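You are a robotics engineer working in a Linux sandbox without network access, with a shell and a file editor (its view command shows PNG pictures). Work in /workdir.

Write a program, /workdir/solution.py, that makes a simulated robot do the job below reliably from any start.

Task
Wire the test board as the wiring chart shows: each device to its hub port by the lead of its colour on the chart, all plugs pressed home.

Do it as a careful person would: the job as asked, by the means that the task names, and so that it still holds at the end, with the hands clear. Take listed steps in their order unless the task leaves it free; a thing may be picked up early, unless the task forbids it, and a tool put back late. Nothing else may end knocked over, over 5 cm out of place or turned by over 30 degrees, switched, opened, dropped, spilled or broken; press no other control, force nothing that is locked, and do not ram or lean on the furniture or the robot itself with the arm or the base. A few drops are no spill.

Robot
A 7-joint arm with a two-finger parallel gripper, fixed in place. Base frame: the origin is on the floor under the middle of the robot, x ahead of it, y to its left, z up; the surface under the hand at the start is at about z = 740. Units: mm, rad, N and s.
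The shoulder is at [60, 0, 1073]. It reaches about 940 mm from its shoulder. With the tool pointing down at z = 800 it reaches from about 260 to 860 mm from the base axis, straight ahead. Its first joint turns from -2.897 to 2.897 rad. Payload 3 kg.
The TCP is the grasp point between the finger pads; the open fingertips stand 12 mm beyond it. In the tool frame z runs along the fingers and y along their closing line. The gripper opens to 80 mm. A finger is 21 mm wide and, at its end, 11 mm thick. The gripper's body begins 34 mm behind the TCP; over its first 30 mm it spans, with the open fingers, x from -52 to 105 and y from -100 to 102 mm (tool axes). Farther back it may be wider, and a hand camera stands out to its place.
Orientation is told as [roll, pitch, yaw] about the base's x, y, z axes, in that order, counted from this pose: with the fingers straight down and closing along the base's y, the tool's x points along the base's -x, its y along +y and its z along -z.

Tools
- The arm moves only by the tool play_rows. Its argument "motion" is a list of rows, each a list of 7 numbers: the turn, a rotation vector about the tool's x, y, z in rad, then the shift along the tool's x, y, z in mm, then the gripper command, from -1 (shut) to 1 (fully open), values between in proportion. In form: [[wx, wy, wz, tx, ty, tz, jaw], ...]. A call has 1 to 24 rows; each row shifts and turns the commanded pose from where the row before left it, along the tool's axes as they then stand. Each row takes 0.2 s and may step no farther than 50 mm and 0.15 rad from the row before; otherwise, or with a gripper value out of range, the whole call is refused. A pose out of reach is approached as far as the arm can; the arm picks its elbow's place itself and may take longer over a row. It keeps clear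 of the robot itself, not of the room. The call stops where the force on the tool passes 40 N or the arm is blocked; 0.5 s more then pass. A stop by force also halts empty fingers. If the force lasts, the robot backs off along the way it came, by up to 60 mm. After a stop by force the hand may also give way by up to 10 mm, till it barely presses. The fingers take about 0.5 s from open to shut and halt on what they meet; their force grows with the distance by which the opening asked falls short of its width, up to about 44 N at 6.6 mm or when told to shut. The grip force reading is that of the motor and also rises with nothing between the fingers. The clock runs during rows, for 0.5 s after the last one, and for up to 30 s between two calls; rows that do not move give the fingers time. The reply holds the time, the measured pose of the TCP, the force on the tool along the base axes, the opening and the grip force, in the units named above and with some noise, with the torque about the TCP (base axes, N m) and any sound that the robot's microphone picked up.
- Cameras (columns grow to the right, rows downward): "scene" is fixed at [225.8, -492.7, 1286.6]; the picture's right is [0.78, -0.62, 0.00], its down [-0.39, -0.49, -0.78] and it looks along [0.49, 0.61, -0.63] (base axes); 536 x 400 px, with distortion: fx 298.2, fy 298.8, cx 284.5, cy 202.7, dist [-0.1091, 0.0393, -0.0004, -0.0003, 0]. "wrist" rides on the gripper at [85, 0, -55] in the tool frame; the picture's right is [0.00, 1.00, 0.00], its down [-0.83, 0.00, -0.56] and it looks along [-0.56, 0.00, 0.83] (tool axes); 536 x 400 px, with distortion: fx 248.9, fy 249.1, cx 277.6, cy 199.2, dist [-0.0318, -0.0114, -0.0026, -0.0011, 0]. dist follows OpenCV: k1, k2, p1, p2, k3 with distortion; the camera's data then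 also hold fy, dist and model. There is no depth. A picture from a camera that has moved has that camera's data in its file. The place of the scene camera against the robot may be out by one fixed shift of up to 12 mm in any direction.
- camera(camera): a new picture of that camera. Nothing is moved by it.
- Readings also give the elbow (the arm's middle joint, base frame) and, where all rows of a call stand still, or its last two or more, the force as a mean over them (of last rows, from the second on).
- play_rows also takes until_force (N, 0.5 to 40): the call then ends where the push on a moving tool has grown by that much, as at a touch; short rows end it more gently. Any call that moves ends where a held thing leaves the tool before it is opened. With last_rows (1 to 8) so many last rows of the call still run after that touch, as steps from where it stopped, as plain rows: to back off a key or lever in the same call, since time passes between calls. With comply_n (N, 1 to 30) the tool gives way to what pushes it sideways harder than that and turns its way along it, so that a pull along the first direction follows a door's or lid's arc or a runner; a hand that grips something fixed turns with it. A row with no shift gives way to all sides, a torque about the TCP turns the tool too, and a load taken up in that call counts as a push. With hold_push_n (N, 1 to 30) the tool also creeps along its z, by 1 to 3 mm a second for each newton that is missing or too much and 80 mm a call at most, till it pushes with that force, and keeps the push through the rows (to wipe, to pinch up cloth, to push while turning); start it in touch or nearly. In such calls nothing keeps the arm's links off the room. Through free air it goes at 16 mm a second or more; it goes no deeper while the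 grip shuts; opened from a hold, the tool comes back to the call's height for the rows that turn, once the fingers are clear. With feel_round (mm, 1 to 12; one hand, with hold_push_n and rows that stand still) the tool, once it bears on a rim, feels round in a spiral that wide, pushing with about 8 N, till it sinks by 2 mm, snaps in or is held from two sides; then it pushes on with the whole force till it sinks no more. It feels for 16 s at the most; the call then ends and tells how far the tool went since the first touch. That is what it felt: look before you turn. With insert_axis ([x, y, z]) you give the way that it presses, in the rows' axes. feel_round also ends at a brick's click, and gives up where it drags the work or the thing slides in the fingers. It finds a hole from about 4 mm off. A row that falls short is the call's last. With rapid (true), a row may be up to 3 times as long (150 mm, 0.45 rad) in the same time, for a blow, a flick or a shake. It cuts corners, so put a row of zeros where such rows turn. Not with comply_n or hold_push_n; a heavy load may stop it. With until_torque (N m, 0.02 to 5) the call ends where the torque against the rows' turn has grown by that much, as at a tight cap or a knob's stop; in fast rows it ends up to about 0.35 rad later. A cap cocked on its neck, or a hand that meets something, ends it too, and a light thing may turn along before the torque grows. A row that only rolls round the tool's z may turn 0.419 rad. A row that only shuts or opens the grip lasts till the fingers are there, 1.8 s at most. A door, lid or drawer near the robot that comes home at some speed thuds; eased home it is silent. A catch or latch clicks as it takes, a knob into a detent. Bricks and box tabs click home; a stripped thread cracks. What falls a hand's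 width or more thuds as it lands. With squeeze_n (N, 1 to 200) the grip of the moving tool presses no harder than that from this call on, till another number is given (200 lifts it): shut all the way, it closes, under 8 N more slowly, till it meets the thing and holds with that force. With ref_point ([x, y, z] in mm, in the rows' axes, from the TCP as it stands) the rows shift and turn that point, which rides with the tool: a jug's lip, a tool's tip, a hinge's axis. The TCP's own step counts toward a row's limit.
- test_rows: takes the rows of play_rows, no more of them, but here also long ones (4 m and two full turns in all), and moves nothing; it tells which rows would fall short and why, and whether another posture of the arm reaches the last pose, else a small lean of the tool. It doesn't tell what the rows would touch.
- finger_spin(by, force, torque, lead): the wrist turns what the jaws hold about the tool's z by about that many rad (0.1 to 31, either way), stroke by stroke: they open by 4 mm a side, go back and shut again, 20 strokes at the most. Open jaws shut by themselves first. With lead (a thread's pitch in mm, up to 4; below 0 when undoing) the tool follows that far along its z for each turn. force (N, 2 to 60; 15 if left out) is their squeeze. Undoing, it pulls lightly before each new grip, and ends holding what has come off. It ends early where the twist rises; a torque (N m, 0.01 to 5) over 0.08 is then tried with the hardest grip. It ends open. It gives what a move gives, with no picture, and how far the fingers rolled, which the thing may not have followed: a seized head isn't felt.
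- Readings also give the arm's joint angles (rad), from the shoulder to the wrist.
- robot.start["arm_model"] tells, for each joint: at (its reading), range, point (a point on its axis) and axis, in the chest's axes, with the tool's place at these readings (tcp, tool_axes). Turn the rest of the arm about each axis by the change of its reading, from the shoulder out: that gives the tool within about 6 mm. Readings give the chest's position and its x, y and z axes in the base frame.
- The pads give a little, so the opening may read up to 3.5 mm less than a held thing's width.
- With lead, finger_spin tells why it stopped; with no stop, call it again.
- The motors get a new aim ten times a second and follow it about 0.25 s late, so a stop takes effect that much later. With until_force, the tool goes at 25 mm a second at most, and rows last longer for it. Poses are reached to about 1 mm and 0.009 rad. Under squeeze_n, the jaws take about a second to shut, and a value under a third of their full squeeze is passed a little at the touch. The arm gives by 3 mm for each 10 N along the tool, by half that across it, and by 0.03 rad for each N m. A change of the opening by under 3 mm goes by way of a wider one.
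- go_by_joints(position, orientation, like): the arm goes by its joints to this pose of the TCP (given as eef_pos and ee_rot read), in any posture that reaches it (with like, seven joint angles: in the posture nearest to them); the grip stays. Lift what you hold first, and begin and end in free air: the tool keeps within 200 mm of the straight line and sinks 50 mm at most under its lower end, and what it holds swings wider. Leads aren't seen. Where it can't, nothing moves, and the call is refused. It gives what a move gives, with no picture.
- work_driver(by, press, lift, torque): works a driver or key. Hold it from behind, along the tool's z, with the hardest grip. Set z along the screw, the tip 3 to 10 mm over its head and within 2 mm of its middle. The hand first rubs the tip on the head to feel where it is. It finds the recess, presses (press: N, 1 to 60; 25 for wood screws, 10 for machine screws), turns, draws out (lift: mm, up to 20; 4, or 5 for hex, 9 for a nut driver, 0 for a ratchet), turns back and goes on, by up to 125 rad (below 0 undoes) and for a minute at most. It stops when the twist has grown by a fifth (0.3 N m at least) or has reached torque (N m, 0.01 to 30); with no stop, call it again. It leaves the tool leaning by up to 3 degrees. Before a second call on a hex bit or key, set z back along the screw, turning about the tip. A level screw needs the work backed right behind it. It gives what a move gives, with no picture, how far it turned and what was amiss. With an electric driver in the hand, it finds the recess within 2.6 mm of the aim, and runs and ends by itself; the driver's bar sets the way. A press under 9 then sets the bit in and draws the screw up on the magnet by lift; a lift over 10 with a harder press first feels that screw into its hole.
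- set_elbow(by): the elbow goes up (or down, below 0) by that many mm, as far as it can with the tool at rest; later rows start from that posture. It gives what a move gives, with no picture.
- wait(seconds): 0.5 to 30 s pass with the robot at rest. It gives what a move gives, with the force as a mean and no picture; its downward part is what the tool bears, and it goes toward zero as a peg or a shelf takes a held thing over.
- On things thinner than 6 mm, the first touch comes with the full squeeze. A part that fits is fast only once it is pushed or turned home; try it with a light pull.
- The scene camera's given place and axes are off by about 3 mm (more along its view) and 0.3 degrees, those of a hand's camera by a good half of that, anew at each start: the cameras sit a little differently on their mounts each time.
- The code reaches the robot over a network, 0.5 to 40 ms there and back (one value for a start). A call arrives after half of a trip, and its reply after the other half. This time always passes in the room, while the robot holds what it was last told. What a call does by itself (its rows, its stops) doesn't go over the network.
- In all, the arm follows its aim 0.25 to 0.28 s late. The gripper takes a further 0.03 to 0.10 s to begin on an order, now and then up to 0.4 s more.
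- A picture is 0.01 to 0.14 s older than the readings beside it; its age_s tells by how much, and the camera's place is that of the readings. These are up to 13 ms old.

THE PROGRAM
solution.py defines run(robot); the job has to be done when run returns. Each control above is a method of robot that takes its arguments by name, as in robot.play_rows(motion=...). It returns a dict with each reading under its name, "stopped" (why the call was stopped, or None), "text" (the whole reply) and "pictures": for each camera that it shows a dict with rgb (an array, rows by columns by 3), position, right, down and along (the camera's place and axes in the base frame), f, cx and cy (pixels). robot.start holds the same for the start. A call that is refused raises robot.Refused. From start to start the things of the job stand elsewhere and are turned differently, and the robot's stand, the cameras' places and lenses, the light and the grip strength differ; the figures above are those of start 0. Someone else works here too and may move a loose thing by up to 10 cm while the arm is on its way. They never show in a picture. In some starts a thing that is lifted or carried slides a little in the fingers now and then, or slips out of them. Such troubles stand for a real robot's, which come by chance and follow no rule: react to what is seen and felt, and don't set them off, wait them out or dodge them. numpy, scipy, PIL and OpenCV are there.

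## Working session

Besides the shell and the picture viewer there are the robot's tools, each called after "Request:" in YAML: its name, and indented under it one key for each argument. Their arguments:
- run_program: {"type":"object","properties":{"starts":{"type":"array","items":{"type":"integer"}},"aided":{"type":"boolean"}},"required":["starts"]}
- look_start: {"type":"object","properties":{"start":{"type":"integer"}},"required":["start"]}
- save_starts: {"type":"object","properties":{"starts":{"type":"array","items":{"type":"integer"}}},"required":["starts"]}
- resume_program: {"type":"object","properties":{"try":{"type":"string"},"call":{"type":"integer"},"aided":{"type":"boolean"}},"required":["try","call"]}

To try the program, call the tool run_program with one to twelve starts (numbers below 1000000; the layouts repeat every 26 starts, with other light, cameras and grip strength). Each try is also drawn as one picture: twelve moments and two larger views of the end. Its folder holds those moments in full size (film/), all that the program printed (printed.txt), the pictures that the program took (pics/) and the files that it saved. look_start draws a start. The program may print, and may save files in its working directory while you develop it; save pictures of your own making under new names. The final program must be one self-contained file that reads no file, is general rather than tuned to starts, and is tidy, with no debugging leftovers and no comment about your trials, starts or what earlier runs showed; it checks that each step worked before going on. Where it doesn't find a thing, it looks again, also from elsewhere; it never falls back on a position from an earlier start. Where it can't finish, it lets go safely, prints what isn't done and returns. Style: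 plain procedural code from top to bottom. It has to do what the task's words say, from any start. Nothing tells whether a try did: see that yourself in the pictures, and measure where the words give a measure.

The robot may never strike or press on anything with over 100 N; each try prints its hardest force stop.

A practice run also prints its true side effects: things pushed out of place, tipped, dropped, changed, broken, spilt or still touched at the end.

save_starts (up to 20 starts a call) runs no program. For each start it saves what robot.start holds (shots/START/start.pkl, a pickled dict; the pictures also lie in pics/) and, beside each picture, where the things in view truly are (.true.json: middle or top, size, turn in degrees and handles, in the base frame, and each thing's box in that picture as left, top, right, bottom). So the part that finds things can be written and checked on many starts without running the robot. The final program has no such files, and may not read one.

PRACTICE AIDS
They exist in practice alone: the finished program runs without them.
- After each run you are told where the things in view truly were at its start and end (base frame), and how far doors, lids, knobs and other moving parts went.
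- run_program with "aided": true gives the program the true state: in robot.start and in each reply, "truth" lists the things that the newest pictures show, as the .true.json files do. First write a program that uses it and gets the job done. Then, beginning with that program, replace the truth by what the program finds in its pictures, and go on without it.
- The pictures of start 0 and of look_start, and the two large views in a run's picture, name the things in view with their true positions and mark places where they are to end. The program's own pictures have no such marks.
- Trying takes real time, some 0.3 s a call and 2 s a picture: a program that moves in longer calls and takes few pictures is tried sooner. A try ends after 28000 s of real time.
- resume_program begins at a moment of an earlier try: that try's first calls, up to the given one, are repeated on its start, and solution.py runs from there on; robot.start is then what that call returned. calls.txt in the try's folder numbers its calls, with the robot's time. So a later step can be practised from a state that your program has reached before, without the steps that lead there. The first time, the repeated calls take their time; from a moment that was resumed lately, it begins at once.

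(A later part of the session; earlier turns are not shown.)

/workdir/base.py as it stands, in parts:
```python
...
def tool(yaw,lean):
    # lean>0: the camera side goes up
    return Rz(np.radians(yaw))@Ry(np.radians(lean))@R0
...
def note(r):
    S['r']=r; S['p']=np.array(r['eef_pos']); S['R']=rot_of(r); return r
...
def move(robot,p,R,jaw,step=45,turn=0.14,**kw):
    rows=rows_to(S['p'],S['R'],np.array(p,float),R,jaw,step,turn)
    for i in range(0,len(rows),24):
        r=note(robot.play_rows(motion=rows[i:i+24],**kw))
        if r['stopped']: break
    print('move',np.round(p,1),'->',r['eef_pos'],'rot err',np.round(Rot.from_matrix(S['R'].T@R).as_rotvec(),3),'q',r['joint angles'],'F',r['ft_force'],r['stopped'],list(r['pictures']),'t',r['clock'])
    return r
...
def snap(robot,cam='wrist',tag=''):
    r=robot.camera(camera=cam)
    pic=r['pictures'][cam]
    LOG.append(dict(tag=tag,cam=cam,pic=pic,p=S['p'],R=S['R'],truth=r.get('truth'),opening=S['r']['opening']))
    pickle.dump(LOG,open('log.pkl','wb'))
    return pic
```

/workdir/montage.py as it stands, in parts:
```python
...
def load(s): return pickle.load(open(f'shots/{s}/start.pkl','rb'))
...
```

Request:
run_program:
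  starts: [3]
  aided: true

```text
start 3: the program ran to its end; ended at 22 s after 31 calls; force stops 0; side effects: none; picture: runs/003_start3/film.png
truly, at the start (base frame, mm): red lead middle [347.0, 492.0, 743.0]; red plug middle [204.0, 637.0, 747.0], turned 45.0 degrees; red plug middle [492.0, 348.0, 747.0], turned 45.0 degrees; yellow lead middle [445.0, 503.0, 743.0]; yellow plug middle [301.0, 647.0, 747.0], turned 45.0 degrees; yellow plug middle [588.0, 358.0, 747.0], turned 45.0 degrees; white lead middle [292.0, 445.0, 743.0]; white plug middle [152.0, 593.0, 747.0], turned 43.0 degrees; white plug middle [432.0, 297.0, 747.0], turned 43.0 degrees; blue lead middle [313.0, 580.0, 743.0]; blue plug middle [176.0, 732.0, 747.0], turned 42.0 degrees; blue plug middle [449.0, 429.0, 747.0], turned 42.0 degrees
truly, at the end (base frame, mm): red lead middle [347.0, 492.0, 743.0]; red plug middle [204.0, 637.0, 747.0], turned 45.0 degrees; red plug middle [492.0, 348.0, 747.0], turned 45.0 degrees; yellow lead middle [445.0, 503.0, 743.0]; yellow plug middle [301.0, 647.0, 747.0], turned 45.0 degrees; yellow plug middle [588.0, 358.0, 747.0], turned 45.0 degrees; white lead middle [292.0, 445.0, 743.0]; white plug middle [152.0, 593.0, 747.0], turned 43.0 degrees; white plug middle [432.0, 297.0, 747.0], turned 43.0 degrees; blue lead middle [313.0, 580.0, 743.0]; blue plug middle [176.0, 732.0, 747.0], turned 42.0 degrees; blue plug middle [449.0, 429.0, 747.0], turned 42.0 degrees; wiring chart middle [637.0, 788.0, 873.0], turned -32.0 degrees
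: [-0.005, 0.0, 0.782]
ft_force: [-0.1, -0.2, -0.9]
torque: [-0.04, 0.02, 0.01]
opening: 80.0
gripper_force: 0.1
joint angles: [0.717, -0.045, 0.148, 2.176, 0.003, 1.011, 0.082]
elbow: [102.6, 52.7, 1393.9]
joints allow a turn about the tool's z of: [1.92, -3.665]
chest position: [0.0, 0.2, 1073.0]
chest axes: [[1.0, 0.0, 0.0], [0.0, 1.0, -0.0001], [0.0, 0.0001, 1.0]]
dict_keys(['stopped', 'text', 'clock', 'eef_pos', 'ee_rot', 'ft_force', 'torque', 'opening', 'gripper_force', 'joint angles', 'elbow', "joints allow a turn about the tool's z of", 'chest position', 'chest axes', 'truth', 'pictures'])
taken dict_keys(['stopped', 'text', 'taken', 'truth', 'pictures'])
move [ 400  400 1050] -> [399.4, 399.8, 1048.8] rot err [0.003 0.    0.003] q [0.716, 0.223, 0.152, 1.792, 0.005, 1.564, 0.082] F [0.2, -0.4, 1.2] None [] t 3.2
move [ 400  400 1050] -> [399.3, 400.1, 1049.8] rot err [ 0.001 -0.002  0.007] q [0.654, -0.045, 0.211, 2.178, 0.01, 1.011, -1.504] F [-0.2, -0.8, -0.1] None [] t 6.2
move [ 400  400 1050] -> [401.5, 399.6, 1049.8] rot err [-0.003 -0.001  0.   ] q [0.67, -0.045, 0.192, 2.18, 0.014, 1.004, -3.074] F [0.1, -0.4, -0.3] None [] t 9.2
move [ 400  400 1000] -> [398.5, 401.8, 1000.0] rot err [ 0.009 -0.002 -0.003] q [0.506, -0.094, 0.316, 2.627, -0.337, 0.01, -2.758] F [0.3, 0.7, 0.4] None [] t 10.8
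move [470 470 900] -> [470.7, 467.5, 897.9] rot err [-0.005  0.003 -0.002] q [0.695, 0.414, 0.005, 2.155, -1.257, -0.052, -1.957] F [-1.4, 0.1, 1.2] None [] t 12.4
move [349.8 590.2 830. ] -> [349.5, 590.9, 833.4] rot err [-0.    -0.003  0.   ] q [0.855, 0.611, 0.257, 1.953, -2.307, 0.422, -0.721] F [0.0, -0.1, -0.1] None [] t 14.3
move [413.4 526.6 830. ] -> [413.9, 524.8, 829.4] rot err [-0.004 -0.002  0.001] q [0.686, 0.578, 0.271, 2.007, -2.592, 0.363, -0.552] F [0.7, -0.6, -0.6] None [] t 15.5
move [470. 470. 830.] -> [468.7, 471.8, 830.8] rot err [-0.     0.004  0.006] q [0.531, 0.569, 0.298, 2.009, -2.803, 0.309, -0.452] F [-0.5, 0.5, -0.4] None [] t 16.7
move [526.6 413.4 830. ] -> [522.2, 415.7, 831.0] rot err [ 0.002 -0.003 -0.003] q [0.047, 0.672, 0.632, 2.018, -2.864, 0.311, -0.686] F [0.2, 0.1, -0.1] None [] t 17.7
move [590.2 349.8 830. ] -> [591.9, 348.2, 828.6] rot err [0.002 0.001 0.   ] q [-0.297, 0.859, 0.808, 1.92, -2.868, 0.208, -1.002] F [-0.8, 0.5, 0.5] None [] t 19.8
move [400 400 950] -> [502.8, 375.4, 885.2] rot err [-0.002  0.282 -0.002] q [-0.916, 1.717, 1.292, 2.375, -2.862, 0.77, -1.951] F [0.3, 0.1, -0.7] None [] t 21.5
```

```bash
cd /workdir && ls runs/003_start3 runs/003_start3/* | head -60; cat > show.py <<'E'
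import pickle,cv2,numpy as np,sys
def mont(ims,cols,out,scale=1):
    ims=[cv2.resize(i,None,fx=scale,fy=scale,interpolation=cv2.INTER_CUBIC) if scale!=1 else i for i in ims]
    h=max(i.shape[0] for i in ims); w=max(i.shape[1] for i in ims)
    ims=[np.pad(i,((0,h-i.shape[0]),(0,w-i.shape[1]),(0,0))) for i in ims]
    while len(ims)%cols: ims.append(np.zeros_like(ims[0]))
    cv2.imwrite(out,np.vstack([np.hstack(ims[i:i+cols]) for i in range(0,len(ims),cols)]))
if __name__=='__main__':
    L=pickle.load(open(sys.argv[1]+'/log.pkl','rb'))
    idx=eval(sys.argv[2]) if len(sys.argv)>2 else range(len(L))
    cols=int(sys.argv[3]) if len(sys.argv)>3 else 3
    sc=float(sys.argv[4]) if len(sys.argv)>4 else 1
    ims=[]
    for i in idx:
        im=L[i]['pic']['rgb'][:,:,::-1].copy(); cv2.putText(im,f"{i} {L[i]['tag']}",(5,16),0,0.5,(0,0,255),1); ims.append(im)
    mont(ims,cols,'v/a.png',sc); print(len(L))
E
python3 show.py runs/003_start3 "[0,1,4,6,8,9,10,11,12]"
```

```text
runs/003_start3/calls.txt
runs/003_start3/film.png
runs/003_start3/log.pkl
runs/003_start3/printed.txt
runs/003_start3/solution.py

runs/003_start3:
calls.txt
film
film.png
log.pkl
pics
printed.txt
solution.py

runs/003_start3/film:
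00_0s.png
01_6s.png
02_6s.png
03_6s.png
04_9s.png
05_11s.png
06_12s.png
07_18s.png
08_20s.png
09_20s.png
10_22s.png
11_22s.png

runs/003_start3/pics:
000_scene.json
000_scene.png
000_wrist.json
000_wrist.png
002_wrist.json
002_wrist.png
003_wrist.json
003_wrist.png
005_wrist.json
005_wrist.png
008_wrist.json
008_wrist.png
009_scene.json
009_scene.png
011_wrist.json
011_wrist.png
012_scene.json
012_scene.png
014_wrist.json
014_wrist.png
015_scene.json
015_scene.png
017_wrist.json
017_wrist.png
018_scene.json
018_scene.png
020_wrist.json
020_wrist.png
022_wrist.json
022_wrist.png
18
```

View /workdir/v/a.png

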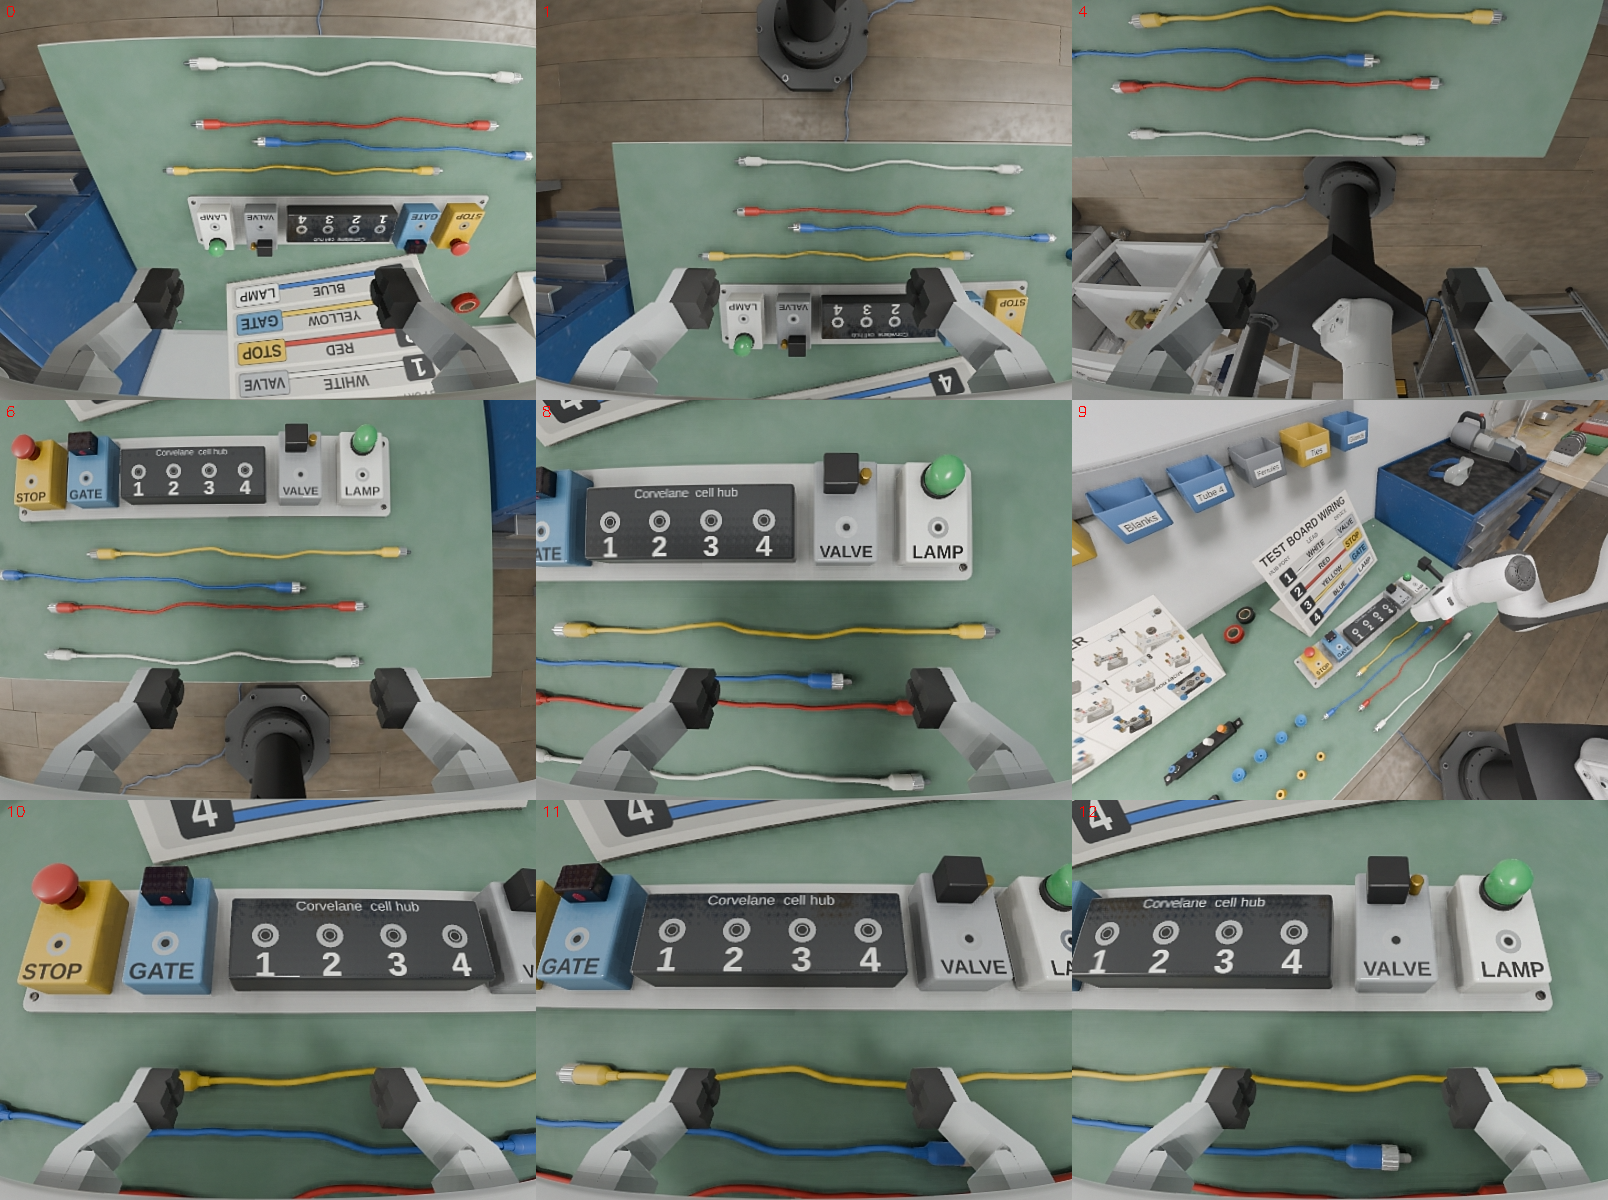

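View /workdir/runs/003_start3/film.png

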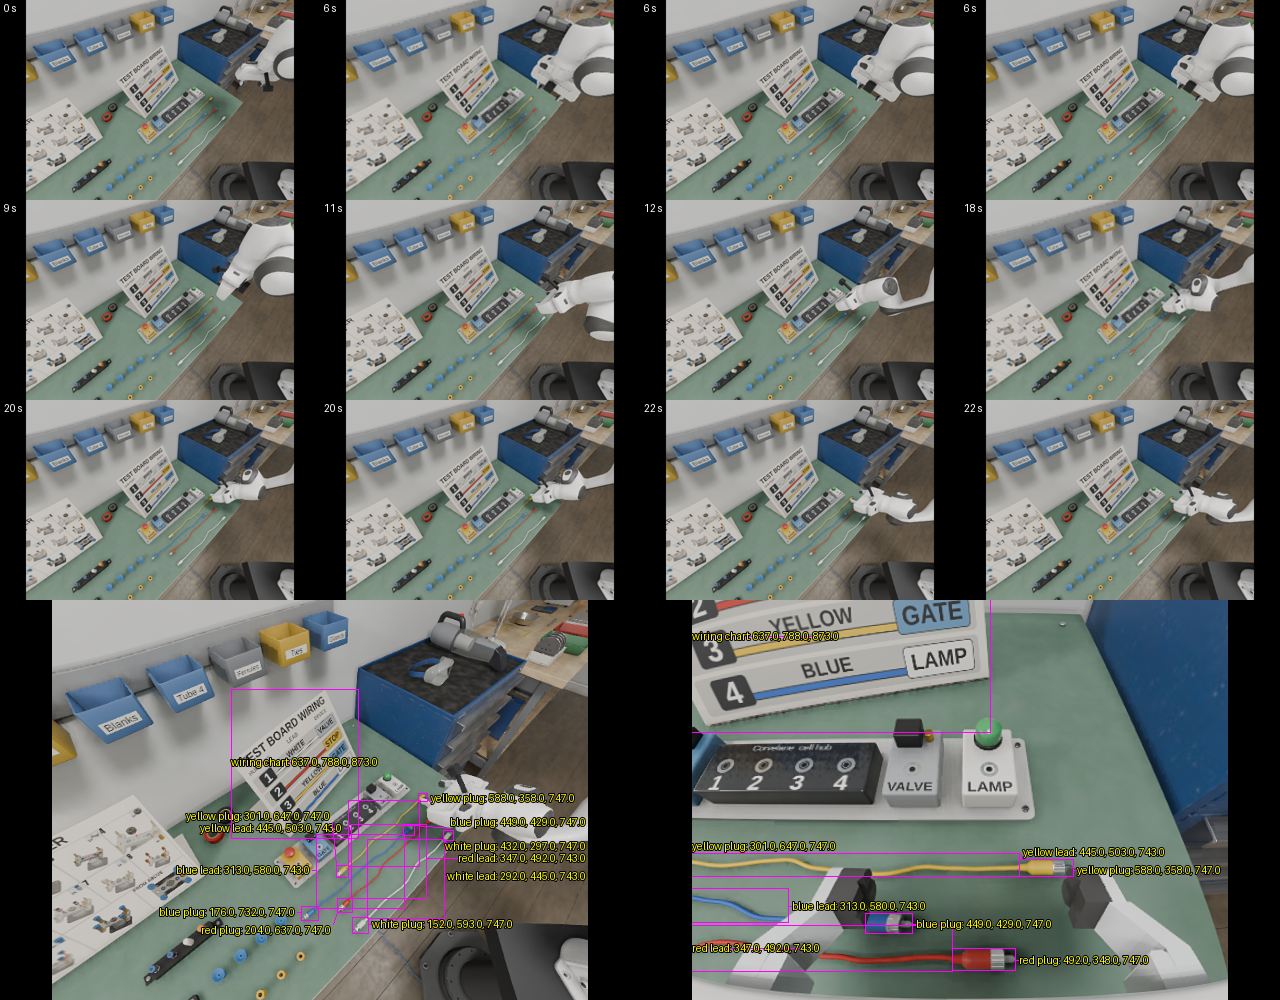

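```bash
cd /workdir && cat > cam.py <<'E'
import numpy as np, cv2
def KD(pic): return np.array([[pic['f'],0,pic['cx']],[0,pic['fy'],pic['cy']],[0,0,1.]]),np.array(pic['dist'],float)
def axes(pic): return np.array([pic['right'],pic['down'],pic['along']],float)
def project(pic,P):
    P=np.asarray(P,float); q=(P-pic['position'])@axes(pic).T
    z=np.maximum(q[...,2],1e-3); x=q[...,0]/z; y=q[...,1]/z; k1,k2,p1,p2,k3=pic['dist']; r2=np.minimum(x*x+y*y,3.0)
    g=1+k1*r2+k2*r2*r2+k3*r2**3
    xd=x*g+2*p1*x*y+p2*(r2+2*x*x); yd=y*g+p1*(r2+2*y*y)+2*p2*x*y
    return np.stack([pic['f']*xd+pic['cx'],pic['fy']*yd+pic['cy']],-1)
def ray(pic,uv):
    K,D=KD(pic); uv=np.asarray(uv,float)
    n=cv2.undistortPointsIter(uv.reshape(-1,1,2),K,D,None,None,(3,30,1e-9)).reshape(-1,2)
    d=np.c_[n,np.ones(len(n))]@axes(pic); d/=np.linalg.norm(d,axis=1)[:,None]
    return d.reshape(uv.shape[:-1]+(3,))
def tri(obs):
    A=np.zeros((3,3));b=np.zeros(3)
    for pic,uv in obs:
        d=ray(pic,uv); M=np.eye(3)-np.outer(d,d); A+=M; b+=M@pic['position']
    P=np.linalg.solve(A,b)
    return P,[np.round(project(p,P)-uv,1).tolist() for p,uv in obs]
def ortho(pic,o,eu,ev,nu,nv,res):
    u,v=np.meshgrid(np.arange(nu)*res,np.arange(nv)*res)
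    P=np.asarray(o)+u[...,None]*np.asarray(eu)+v[...,None]*np.asarray(ev)
    uv=project(pic,P).astype(np.float32)
    return cv2.remap(pic['rgb'],uv[...,0],uv[...,1],cv2.INTER_CUBIC)
E
python3 - <<'E'
import pickle,cv2,numpy as np
from cam import *
from show import mont
L=pickle.load(open('runs/003_start3/log.pkl','rb'))
ims=[]
def crop(i,x,y,w=100,h=70,s=5):
    return cv2.resize(L[i]['pic']['rgb'][max(0,y-h//2):y+h//2,max(0,x-w//2):x+w//2,::-1],None,fx=s,fy=s,interpolation=cv2.INTER_CUBIC)
ims=[crop(12,305,357),crop(11,55,275),crop(12,486,278),crop(11,235,130),crop(12,325,140),crop(12,437,140),crop(10,60,143),crop(10,165,143),crop(8,295,282)]
mont(ims,3,'v/a.png')
for i in [0,1,6,8,10,11,12,13,14]: print(i,L[i]['pic']['position'],L[i]['pic']['along'],L[i]['R'].T@(L[i]['pic']['position']-L[i]['p']))
print('hub1',tri([(L[10]['pic'],(265,135)),(L[11]['pic'],(136,130)),(L[12]['pic'],(35,133)),(L[8]['pic'],(74,121)),(L[6]['pic'],(138,72)),(L[0]['pic'],(380,229))]))
print('hub4',tri([(L[10]['pic'],(455,136)),(L[11]['pic'],(332,130)),(L[12]['pic'],(222,132)),(L[8]['pic'],(228,120)),(L[6]['pic'],(245,70)),(L[0]['pic'],(302,229))]))
print('valve',tri([(L[11]['pic'],(433,139)),(L[12]['pic'],(324,140)),(L[8]['pic'],(310,127)),(L[6]['pic'],(301,75)),(L[0]['pic'],(261,226))]))
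print('lamp',tri([(L[12]['pic'],(436,141)),(L[8]['pic'],(402,127)),(L[6]['pic'],(363,74)),(L[0]['pic'],(215,226))]))
print('gate',tri([(L[10]['pic'],(165,143)),(L[11]['pic'],(41,139)),(L[6]['pic'],(86,78)),(L[0]['pic'],(420,226))]))
print('stop',tri([(L[10]['pic'],(58,143)),(L[6]['pic'],(31,81)),(L[0]['pic'],(463,226))]))
E
```

```text
0 [ 339.4  340.7 1105.9] [ 0.4013  0.3938 -0.8269] [ 85.20899889   0.35618218 -54.70246468]
1 [ 361.6  361.7 1134.5] [ 0.1104  0.1149 -0.9872] [ 84.84148324   0.25626108 -55.01633442]
6 [ 426.6  430.1 1093.3] [ 0.0026 -0.0058 -1.    ] [ 85.32202521   0.0912094  -54.91387526]
8 [498.9 495.6 991. ] [-0.0068 -0.0029 -1.    ] [ 84.87710472  -0.33243542 -55.21074697]
10 [357.8 599.7 934. ] [ 0.1947  0.1945 -0.9614] [ 85.02071137  -0.3512017  -55.11846601]
11 [422.9 533.6 930.4] [ 0.192   0.1959 -0.9617] [ 8.55896871e+01 -8.78514995e-03 -5.50803539e+01]
12 [477.5 481.7 931.4] [ 0.1928  0.1874 -0.9632] [ 85.36741648  -0.27229271 -54.84651366]
13 [531.3 423.9 931.5] [ 0.1955  0.194  -0.9614] [ 85.03625865   0.46771512 -54.94466268]
14 [600.7 357.1 929.2] [ 0.1936  0.1898 -0.9626] [ 8.50724502e+01  4.19902353e-02 -5.51333516e+01]
hub1 (array([417.47471604, 672.27773066, 775.01099343]), [[0.0, -0.2], [-0.2, 0.9], [0.9, 0.3], [0.1, 0.4], [0.4, -0.1], [0.4, 0.6]])
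hub4 (array([515.44877077, 573.87189821, 775.66604881]), [[-0.2, 0.3], [-0.8, 1.2], [0.5, 0.2], [-0.1, -0.1], [0.1, 0.3], [-0.1, 0.8]])
valve (array([561.93272517, 519.11296462, 774.86352096]), [[-1.4, 1.3], [0.4, 1.0], [0.5, -0.1], [-0.2, 0.0], [-0.1, 0.9]])
lamp (array([620.82057792, 462.72616048, 772.53659938]), [[-0.7, 0.8], [-0.1, -0.7], [-0.1, 1.0], [-0.3, 0.7]])
gate (array([362.90242423, 718.83218258, 773.89029728]), [[0.7, -0.4], [1.3, 0.8], [0.3, 0.3], [0.8, 0.5]])
stop (array([307.11369026, 772.64417383, 776.74920848]), [[1.9, 0.2], [0.6, 0.4], [1.1, 0.5]])
```

View /workdir/v/a.png

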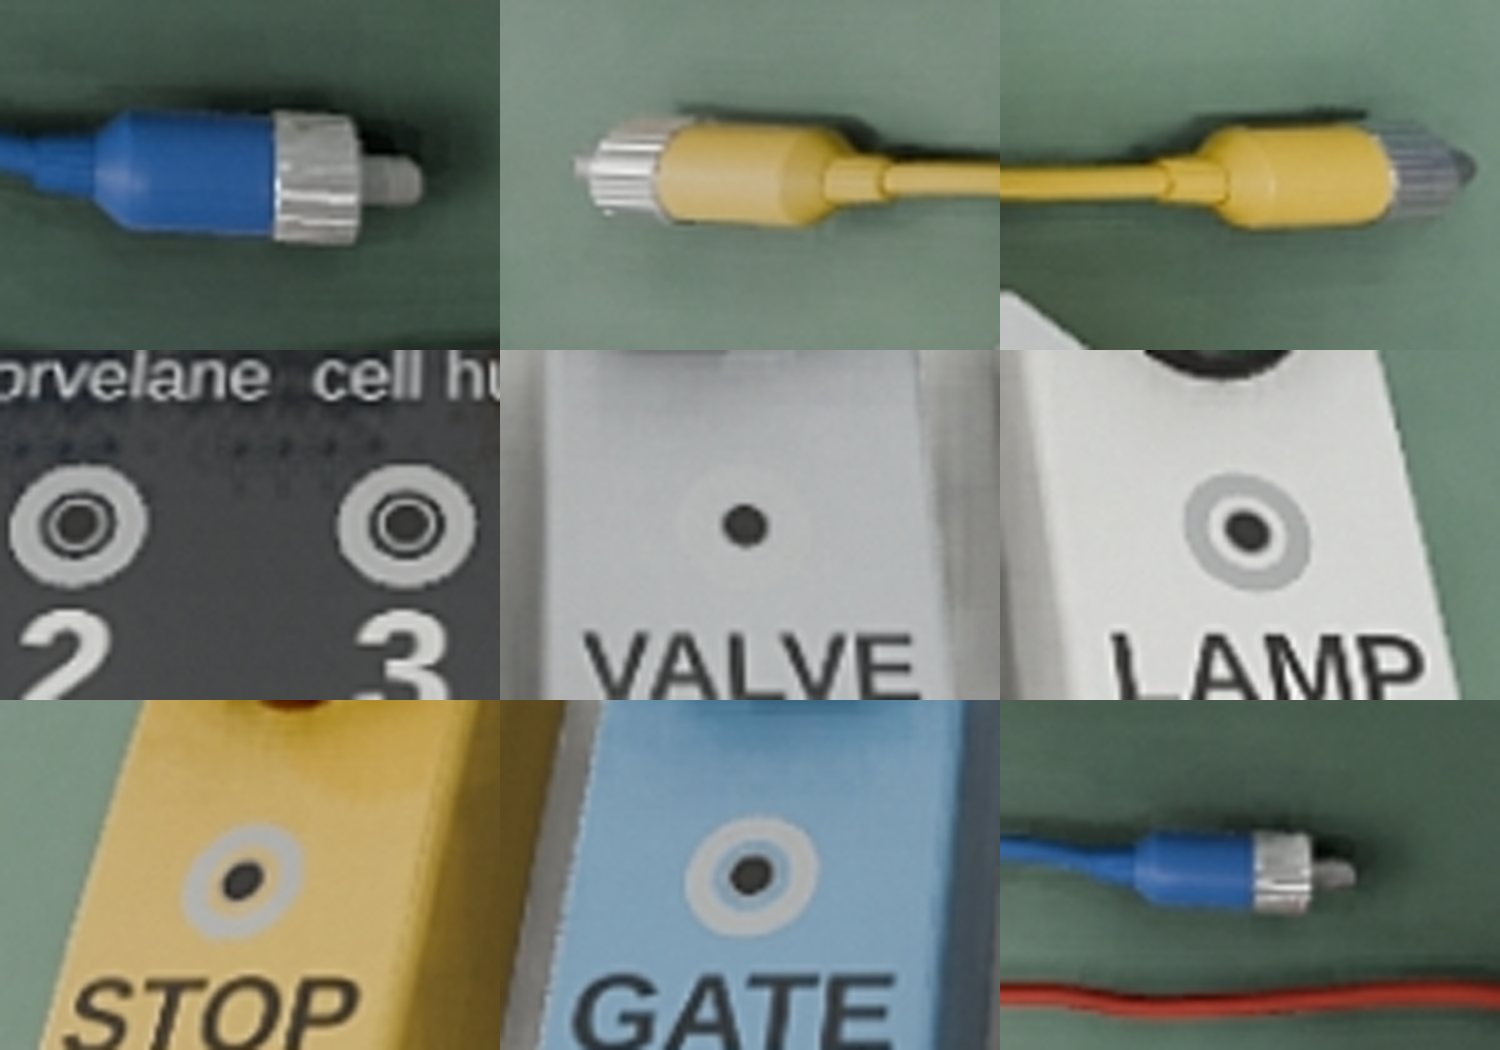

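```bash
cd /workdir && cat > kin.py <<'E'
import numpy as np
from scipy.spatial.transform import Rotation as Rot
ARM={}
def set_arm(start):
    m=start['arm_model']
    ARM.update(at=np.array(m['at']),lim=np.array(m['range']),pt=np.array(m['point'])+start['chest position'],ax=np.array(m['axis']),
               tcp=np.array(m['tcp'])+start['chest position'],R=np.array(m['tool_axes']).T)
    ARM['ax']/=np.linalg.norm(ARM['ax'],axis=1)[:,None]
def fk(q):
    R=np.eye(3);t=np.zeros(3);pts=[];axs=[]
    Rs=Rot.from_rotvec(ARM['ax']*(np.asarray(q)-ARM['at'])[:,None]).as_matrix()
    for p,a,Ri in zip(ARM['pt'],ARM['ax'],Rs):
        pts.append(R@p+t);axs.append(R@a)
        t=t+R@(p-Ri@p);R=R@Ri
    return R@ARM['tcp']+t,R@ARM['R'],np.array(pts),np.array(axs)
def ik(p,R,q0,margin=0.05,pull=None,iters=80):
    q=np.array(q0,float);lo=ARM['lim'][:,0]+margin;hi=ARM['lim'][:,1]-margin
    for i in range(iters):
        pc,Rc,pts,axs=fk(q)
        e=np.r_[(p-pc)/300,Rot.from_matrix(R@Rc.T).as_rotvec()]
        if np.abs(e).max()<5e-4: return q
        J=np.vstack([np.cross(axs,pc-pts).T/300,axs.T])
        for _ in range(3):
            dq=J.T@np.linalg.solve(J@J.T+2e-3*np.eye(6),e)
            st=((q<=lo)&(dq<0))|((q>=hi)&(dq>0))
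            if not st.any(): break
            J[:,st]=0
        q=np.clip(q+dq*min(1,0.4/max(np.abs(dq).max(),1e-9)),lo,hi)
    return None
E
python3 - <<'E'
import pickle,numpy as np
from kin import *
from base import *
st=pickle.load(open('shots/3/start.pkl','rb')); set_arm(st)
np.set_printoptions(precision=2,suppress=True,linewidth=150)
p,R,_,_=fk([0.531, 0.569, 0.298, 2.009, -2.803, 0.309, -0.452]); print(p,Rot.from_matrix(R.T@tool(225,50)).as_rotvec())
def seed(p,yaw): 
    a=np.arctan2(p[1],p[0]-60); q7=(a-np.radians(yaw)+3.93)%(2*np.pi)-3.93
    return [a,0.5,0,1.8,0,0.8,q7]
for P in [(307,772,800),(466,623,800),(620,462,800),(770,420,800),(400,850,800),(560,380,800),(250,680,800)]:
    for lean in (-35,-45,-55):
        print('ins',P,lean,ik(np.array(P),tool(45,lean),seed(P,45)))
for P in [(176,732,755),(152,593,755),(30,667,755),(350,600,755),(430,430,755),(181,845,755)]:
    print('pickL',P,ik(np.array(P),tool(-45,45),seed(P,-45)))
for P in [(588,358,755),(432,297,755),(787,308,755),(350,600,755),(430,430,755)]:
    print('pickR',P,ik(np.array(P),tool(135,45),seed(P,135)))
P=(430,430,755)
for az in range(0,360,30): print('tip az',az,ik(np.array(P),tool(az+180,45),seed(P,az+180)))
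E
python3 - <<'E'
import pickle,cv2,numpy as np
from show import mont
L=pickle.load(open('/workdir/runs/003_start3/log.pkl','rb'))
def c(im,x,y,w,h,s): return cv2.resize(im[y:y+h,x:x+w,::-1],None,fx=s,fy=s,interpolation=cv2.INTER_CUBIC)
ld=lambda s: pickle.load(open(f'/workdir/shots/{s}/start.pkl','rb'))['pictures']
mont([c(ld(13)['scene']['rgb'],410,70,126,126,4),c(ld(8)['scene']['rgb'],345,25,126,126,4),c(ld(1)['scene']['rgb'],385,40,126,126,4),c(ld(17)['scene']['rgb'],290,0,126,126,4),c(L[12]['pic']['rgb'],100,250,126,126,4),c(ld(10)['scene']['rgb'],390,0,126,126,4)],3,'/workdir/v/a.png')
E
```

```text
[468.53 472.35 831.09] [-0.    0.    0.01]
ins (307, 772, 800) -35 [ 1.51  1.06 -0.33  1.37 -0.28  0.23  0.89]
ins (307, 772, 800) -45 [ 1.69  1.14 -0.58  1.43 -0.3   0.04  1.1 ]
ins (307, 772, 800) -55 [ 1.88  1.32 -0.87  1.46 -0.2  -0.11  1.28]
ins (466, 623, 800) -35 [ 1.2   0.88 -0.25  1.76 -0.13 -0.07  0.45]
ins (466, 623, 800) -45 [ 1.36  0.97 -0.42  1.79 -0.1  -0.31  0.56]
ins (466, 623, 800) -55 [ 1.48  1.09 -0.55  1.79  0.06 -0.52  0.57]
ins (620, 462, 800) -35 [ 0.58  0.83  0.13  1.84  0.06 -0.14 -0.21]
ins (620, 462, 800) -45 [ 0.5   0.9   0.21  1.87  0.03 -0.39 -0.25]
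ins (620, 462, 800) -55 None
ins (770, 420, 800) -35 [ 0.39  1.08  0.2   1.32  0.15  0.16 -0.49]
ins (770, 420, 800) -45 [ 0.26  1.14  0.38  1.38  0.12 -0.07 -0.61]
ins (770, 420, 800) -55 [ 0.11  1.26  0.61  1.39  0.02 -0.28 -0.74]
ins (400, 850, 800) -35 None
ins (400, 850, 800) -45 None
ins (400, 850, 800) -55 None
ins (560, 380, 800) -35 [ 0.39  0.69  0.26  2.22  0.09 -0.34 -0.33]
ins (560, 380, 800) -45 None
ins (560, 380, 800) -55 None
ins (250, 680, 800) -35 [ 1.77  0.86 -0.53  1.88 -0.36 -0.    1.08]
ins (250, 680, 800) -45 [ 2.02  1.03 -0.8   1.91 -0.32 -0.19  1.27]
ins (250, 680, 800) -55 [ 2.21  1.27 -1.    1.94 -0.16 -0.31  1.39]
pickL (176, 732, 755) [0.85 1.11 0.62 1.55 0.59 0.36 1.34]
pickL (152, 593, 755) [0.49 0.99 0.87 2.1  0.79 0.1  1.  ]
pickL (30, 667, 755) [ 0.62  1.3   0.84  1.86 -1.03  0.03 -3.6 ]
pickL (350, 600, 755) [0.53 0.95 0.53 1.74 0.7  0.58 1.03]
pickL (430, 430, 755) [0.27 0.77 0.44 1.98 0.75 0.73 0.76]
pickL (181, 845, 755) [1.19 1.53 0.45 0.59 0.41 0.76 1.66]
pickR (588, 358, 755) [ 1.16  0.9  -0.46  1.78 -0.7   0.7  -0.93]
pickR (432, 297, 755) [ 1.37  0.63 -0.49  2.29 -0.92  0.64 -0.57]
pickR (787, 308, 755) [ 0.78  1.26 -0.43  1.09 -0.53  0.79 -1.32]
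pickR (350, 600, 755) [ 1.46  1.09 -0.25  1.26 -0.47  1.26 -0.81]
pickR (430, 430, 755) [ 1.38  0.79 -0.36  1.91 -0.67  0.86 -0.73]
tip az 0 [ 1.93  1.07 -1.    2.23 -0.75 -0.09 -1.01]
tip az 30 None
tip az 60 None
tip az 90 [-0.06  1.01  0.6   2.22 -0.9  -0.33 -3.58]
tip az 120 [0.11 0.8  0.63 2.1  0.87 0.47 0.81]
tip az 150 [0.39 0.8  0.31 1.85 0.61 0.95 0.7 ]
tip az 180 [0.57 0.91 0.16 1.57 0.37 1.32 0.5 ]
tip az 210 [0.75 1.01 0.06 1.34 0.14 1.56 0.22]
tip az 240 [ 0.92  1.02 -0.03  1.3  -0.08  1.59 -0.12]
tip az 270 [ 1.1   0.94 -0.13  1.49 -0.3   1.4  -0.43]
tip az 300 [ 1.28  0.83 -0.26  1.77 -0.54  1.07 -0.65]
tip az 330 [ 1.51  0.77 -0.51  2.04 -0.8   0.63 -0.78]
```

View /workdir/v/a.png

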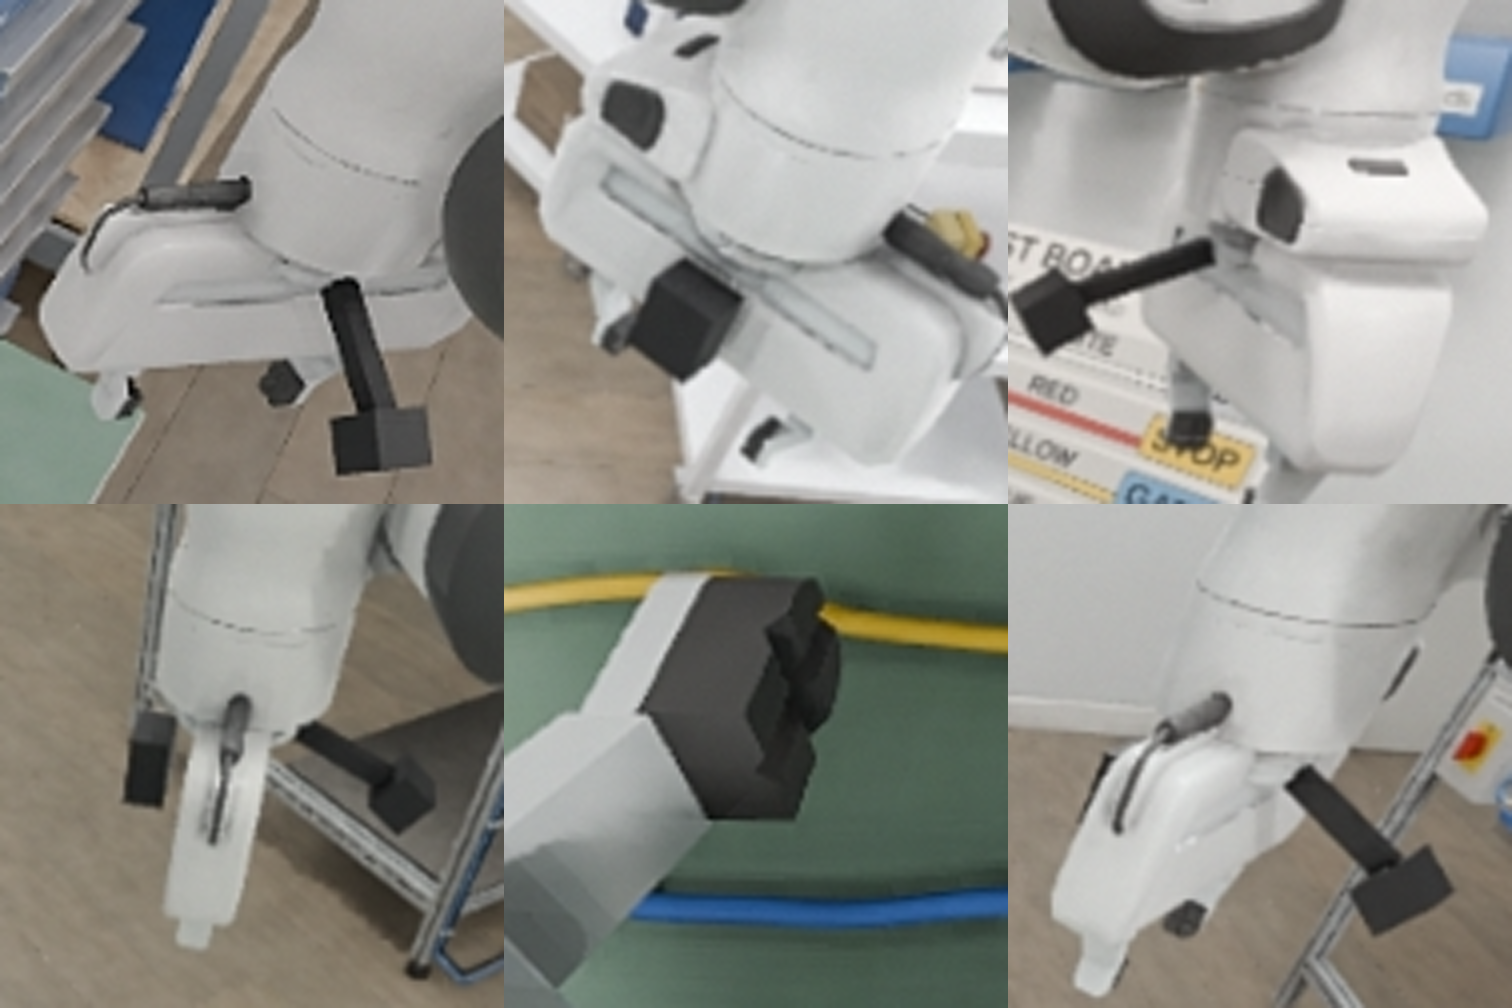

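```bash
cd /workdir && cat > e2.py <<'E'
def plugs(r,col):
    return [t for t in r['truth'] if t['name']==col+' plug']
def run(robot):
    note(robot.start)
    move(robot,[400,400,900],tool(135,0),-0.2)
    for lean in (0,30,45,50,55):
        move(robot,[395,395,790],tool(135,lean),-0.2)
        move(robot,[395,395,766],tool(135,lean),-0.2)
        r=move(robot,[395,395,742],tool(135,lean),-0.2,step=1.5,until_force=3)
        r=note(robot.wait(seconds=0.5)); print('LEAN',lean,r['eef_pos'],r['ft_force'],r['torque'],r['opening'])
        move(robot,[395,395,790],tool(135,lean),-0.2)
    c=np.array([492,348,747.5]); d=np.array([.7071,-.7071,0])
    g=c-3*d+[0,0,9.5]
    R=tool(135,48)
    move(robot,g+[0,0,60],R,0); snap(robot,tag='above')
    move(robot,g,R,0,step=15); snap(robot,tag='at')
    r=note(robot.play_rows(motion=[[0,0,0,0,0,0,-1]]*2)); print(r['text'])
    snap(robot,tag='shut')
    move(robot,g+[0,0,80],R,-1); snap(robot,tag='lifted');snap(robot,'scene')
    R2=tool(45,-42)
    hole=np.array([450.1,639.5,775.3])
    off=R2@R.T@(c+26*d-g)
    print('off',off)
    move(robot,[420,480,900],tool(90,0),-1);
    move(robot,hole-off+[0,0,60],R2,-1); snap(robot,tag='over');snap(robot,'scene')
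    move(robot,hole-off+[0,0,8],R2,-1); snap(robot,tag='near');snap(robot,'scene')
E
cat base.py e2.py > solution.py
```

```text
(no output)
```

Request:
run_program:
  starts: [3]
  aided: true

```text
start 3: the program ran to its end; ended at 45 s after 42 calls; force stops 0; side effects: red lead b is still touched; picture: runs/004_start3/film.png
truly, at the start (base frame, mm): red lead middle [347.0, 492.0, 743.0]; red plug middle [204.0, 637.0, 747.0], turned 45.0 degrees; red plug middle [492.0, 348.0, 747.0], turned 45.0 degrees; yellow lead middle [445.0, 503.0, 743.0]; yellow plug middle [301.0, 647.0, 747.0], turned 45.0 degrees; yellow plug middle [588.0, 358.0, 747.0], turned 45.0 degrees; white lead middle [292.0, 445.0, 743.0]; white plug middle [152.0, 593.0, 747.0], turned 43.0 degrees; white plug middle [432.0, 297.0, 747.0], turned 43.0 degrees; blue lead middle [313.0, 580.0, 743.0]; blue plug middle [176.0, 732.0, 747.0], turned 42.0 degrees; blue plug middle [449.0, 429.0, 747.0], turned 42.0 degrees
truly, at the end (base frame, mm): red lead middle [358.0, 693.0, 810.0]; red plug middle [207.0, 634.0, 747.0], turned 122.0 degrees; red plug middle [449.0, 642.0, 810.0], turned -113.0 degrees; yellow lead middle [445.0, 503.0, 743.0]; yellow plug middle [301.0, 647.0, 747.0], turned 45.0 degrees; yellow plug middle [588.0, 358.0, 747.0], turned 45.0 degrees; white lead middle [292.0, 445.0, 743.0]; white plug middle [152.0, 593.0, 747.0], turned 43.0 degrees; white plug middle [432.0, 297.0, 747.0], turned 43.0 degrees; blue lead middle [312.0, 580.0, 743.0]; blue plug middle [176.0, 732.0, 747.0], turned 42.0 degrees; wiring chart middle [637.0, 788.0, 873.0], turned -32.0 degrees; suction cup middle [151.0, 803.0, 753.0], turned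 45.0 degrees; buffer sleeve middle [71.0, 742.0, 752.0], turned 45.0 degrees; suction cup middle [107.0, 848.0, 753.0], turned 45.0 degrees; insulating tape middle [478.0, 1057.0, 749.0], turned -45.0 degrees
3, 788.9] rot err [0.001 0.009 0.001] q [1.363, 0.625, -0.281, 2.079, -0.815, 0.97, -0.599] F [0.1, -0.2, -0.1] None [] t 28.6
move [395 395 790] -> [394.9, 394.8, 790.0] rot err [-0.001 -0.005 -0.003] q [1.403, 0.665, -0.293, 2.044, -0.838, 1.059, -0.562] F [0.1, 0.2, -0.6] None [] t 29.4
move [395 395 766] -> [395.1, 394.7, 766.0] rot err [ 0.003 -0.002  0.003] q [1.391, 0.724, -0.283, 2.014, -0.836, 1.035, -0.546] F [0.6, -0.1, 0.8] None [] t 30.1
move [395 395 742] -> [393.3, 395.4, 756.7] rot err [0.003 0.002 0.003] q [1.388, 0.745, -0.276, 2.005, -0.836, 1.026, -0.536] F [0.0, -0.5, 0.3] stopped in row 10: the force on the tool changed by as much as was asked; the commanded pose now lies on the row's line, as far along as the tool got [] t 32.6
LEAN 55 [393.3, 395.5, 756.8] [0.1, 0.1, 0.8] [0.05, 0.04, 0.01] 32.0
move [395 395 790] -> [395.7, 395.5, 789.8] rot err [-0.002 -0.    -0.005] q [1.393, 0.661, -0.283, 2.044, -0.846, 1.056, -0.557] F [0.6, 0.1, 0.2] None [] t 34.6
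move [489.9 350.1 817. ] -> [490.3, 351.5, 818.5] rot err [-0.     0.005  0.005] q [1.204, 0.579, -0.339, 2.073, -0.897, 0.871, -0.735] F [-0.6, 0.4, -0.5] None [] t 35.7
move [489.9 350.1 757. ] -> [490.0, 347.6, 756.3] rot err [-0.003 -0.003 -0.002] q [1.216, 0.733, -0.358, 2.025, -0.908, 0.791, -0.648] F [-0.5, 0.2, 0.2] None [] t 37.3
clock: 38.6
eef_pos: [489.9, 347.3, 756.0]
ee_rot: [-0.005, 0.841, 2.353]
ft_force: [0.7, 0.0, -0.7]
mean force: [0.16, -0.12, -0.1]
torque: [0.02, -0.01, 0.0]
opening: 13.2
gripper_force: 33.2
joint angles: [1.216, 0.735, -0.358, 2.026, -0.908, 0.791, -0.648]
elbow: [181.9, 241.7, 1256.2]
joints allow a turn about the tool's z of: [3.84, -3.142]
chest position: [0.0, 0.1, 1073.0]
chest axes: [[1.0, 0.0, 0.0], [0.0, 1.0, 0.0], [0.0, 0.0, 1.0]]
move [489.9 350.1 837. ] -> [491.2, 351.2, 836.5] rot err [ 0.003  0.002 -0.001] q [1.218, 0.541, -0.353, 2.084, -0.887, 0.894, -0.756] F [0.2, 0.2, 0.6] None [] t 39.6
off [  6.71751442   6.71751442 -28.99972189]
move [420 480 900] -> [418.1, 478.3, 899.9] rot err [-0.002 -0.004  0.002] q [0.99, 0.374, -0.063, 2.037, 0.028, 0.737, -0.663] F [-0.1, -0.2, -0.8] None [] t 42.0
move [443.4 632.8 864.3] -> [443.4, 633.3, 865.2] rot err [ 0.006  0.002 -0.004] q [1.395, 0.784, -0.333, 1.857, 0.365, -0.161, 0.072] F [-0.9, 0.3, -1.3] None [] t 44.3
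move [443.4 632.8 812.3] -> [442.6, 635.3, 811.2] rot err [-0.002  0.002  0.003] q [1.368, 0.911, -0.302, 1.792, 0.367, -0.222, 0.089] F [0.1, 0.6, -0.2] None [] t 45.3
```

```bash
cd /workdir && grep LEAN runs/004_start3/printed.txt; python3 show.py runs/004_start3 "range(9)"
```

```text
LEAN 0 [394.7, 395.2, 752.2] [0.1, 0.7, -1.0] [-0.01, -0.02, 0.01] 32.0
LEAN 30 [395.3, 395.7, 755.7] [-0.3, 0.3, -0.2] [0.04, -0.01, 0.0] 32.0
LEAN 45 [396.5, 393.8, 755.9] [0.4, 0.2, -0.4] [0.02, 0.0, -0.02] 32.0
LEAN 50 [396.7, 392.9, 755.8] [0.0, 0.3, 1.2] [0.02, 0.01, -0.01] 32.0
LEAN 55 [393.3, 395.5, 756.8] [0.1, 0.1, 0.8] [0.05, 0.04, 0.01] 32.0
9
```

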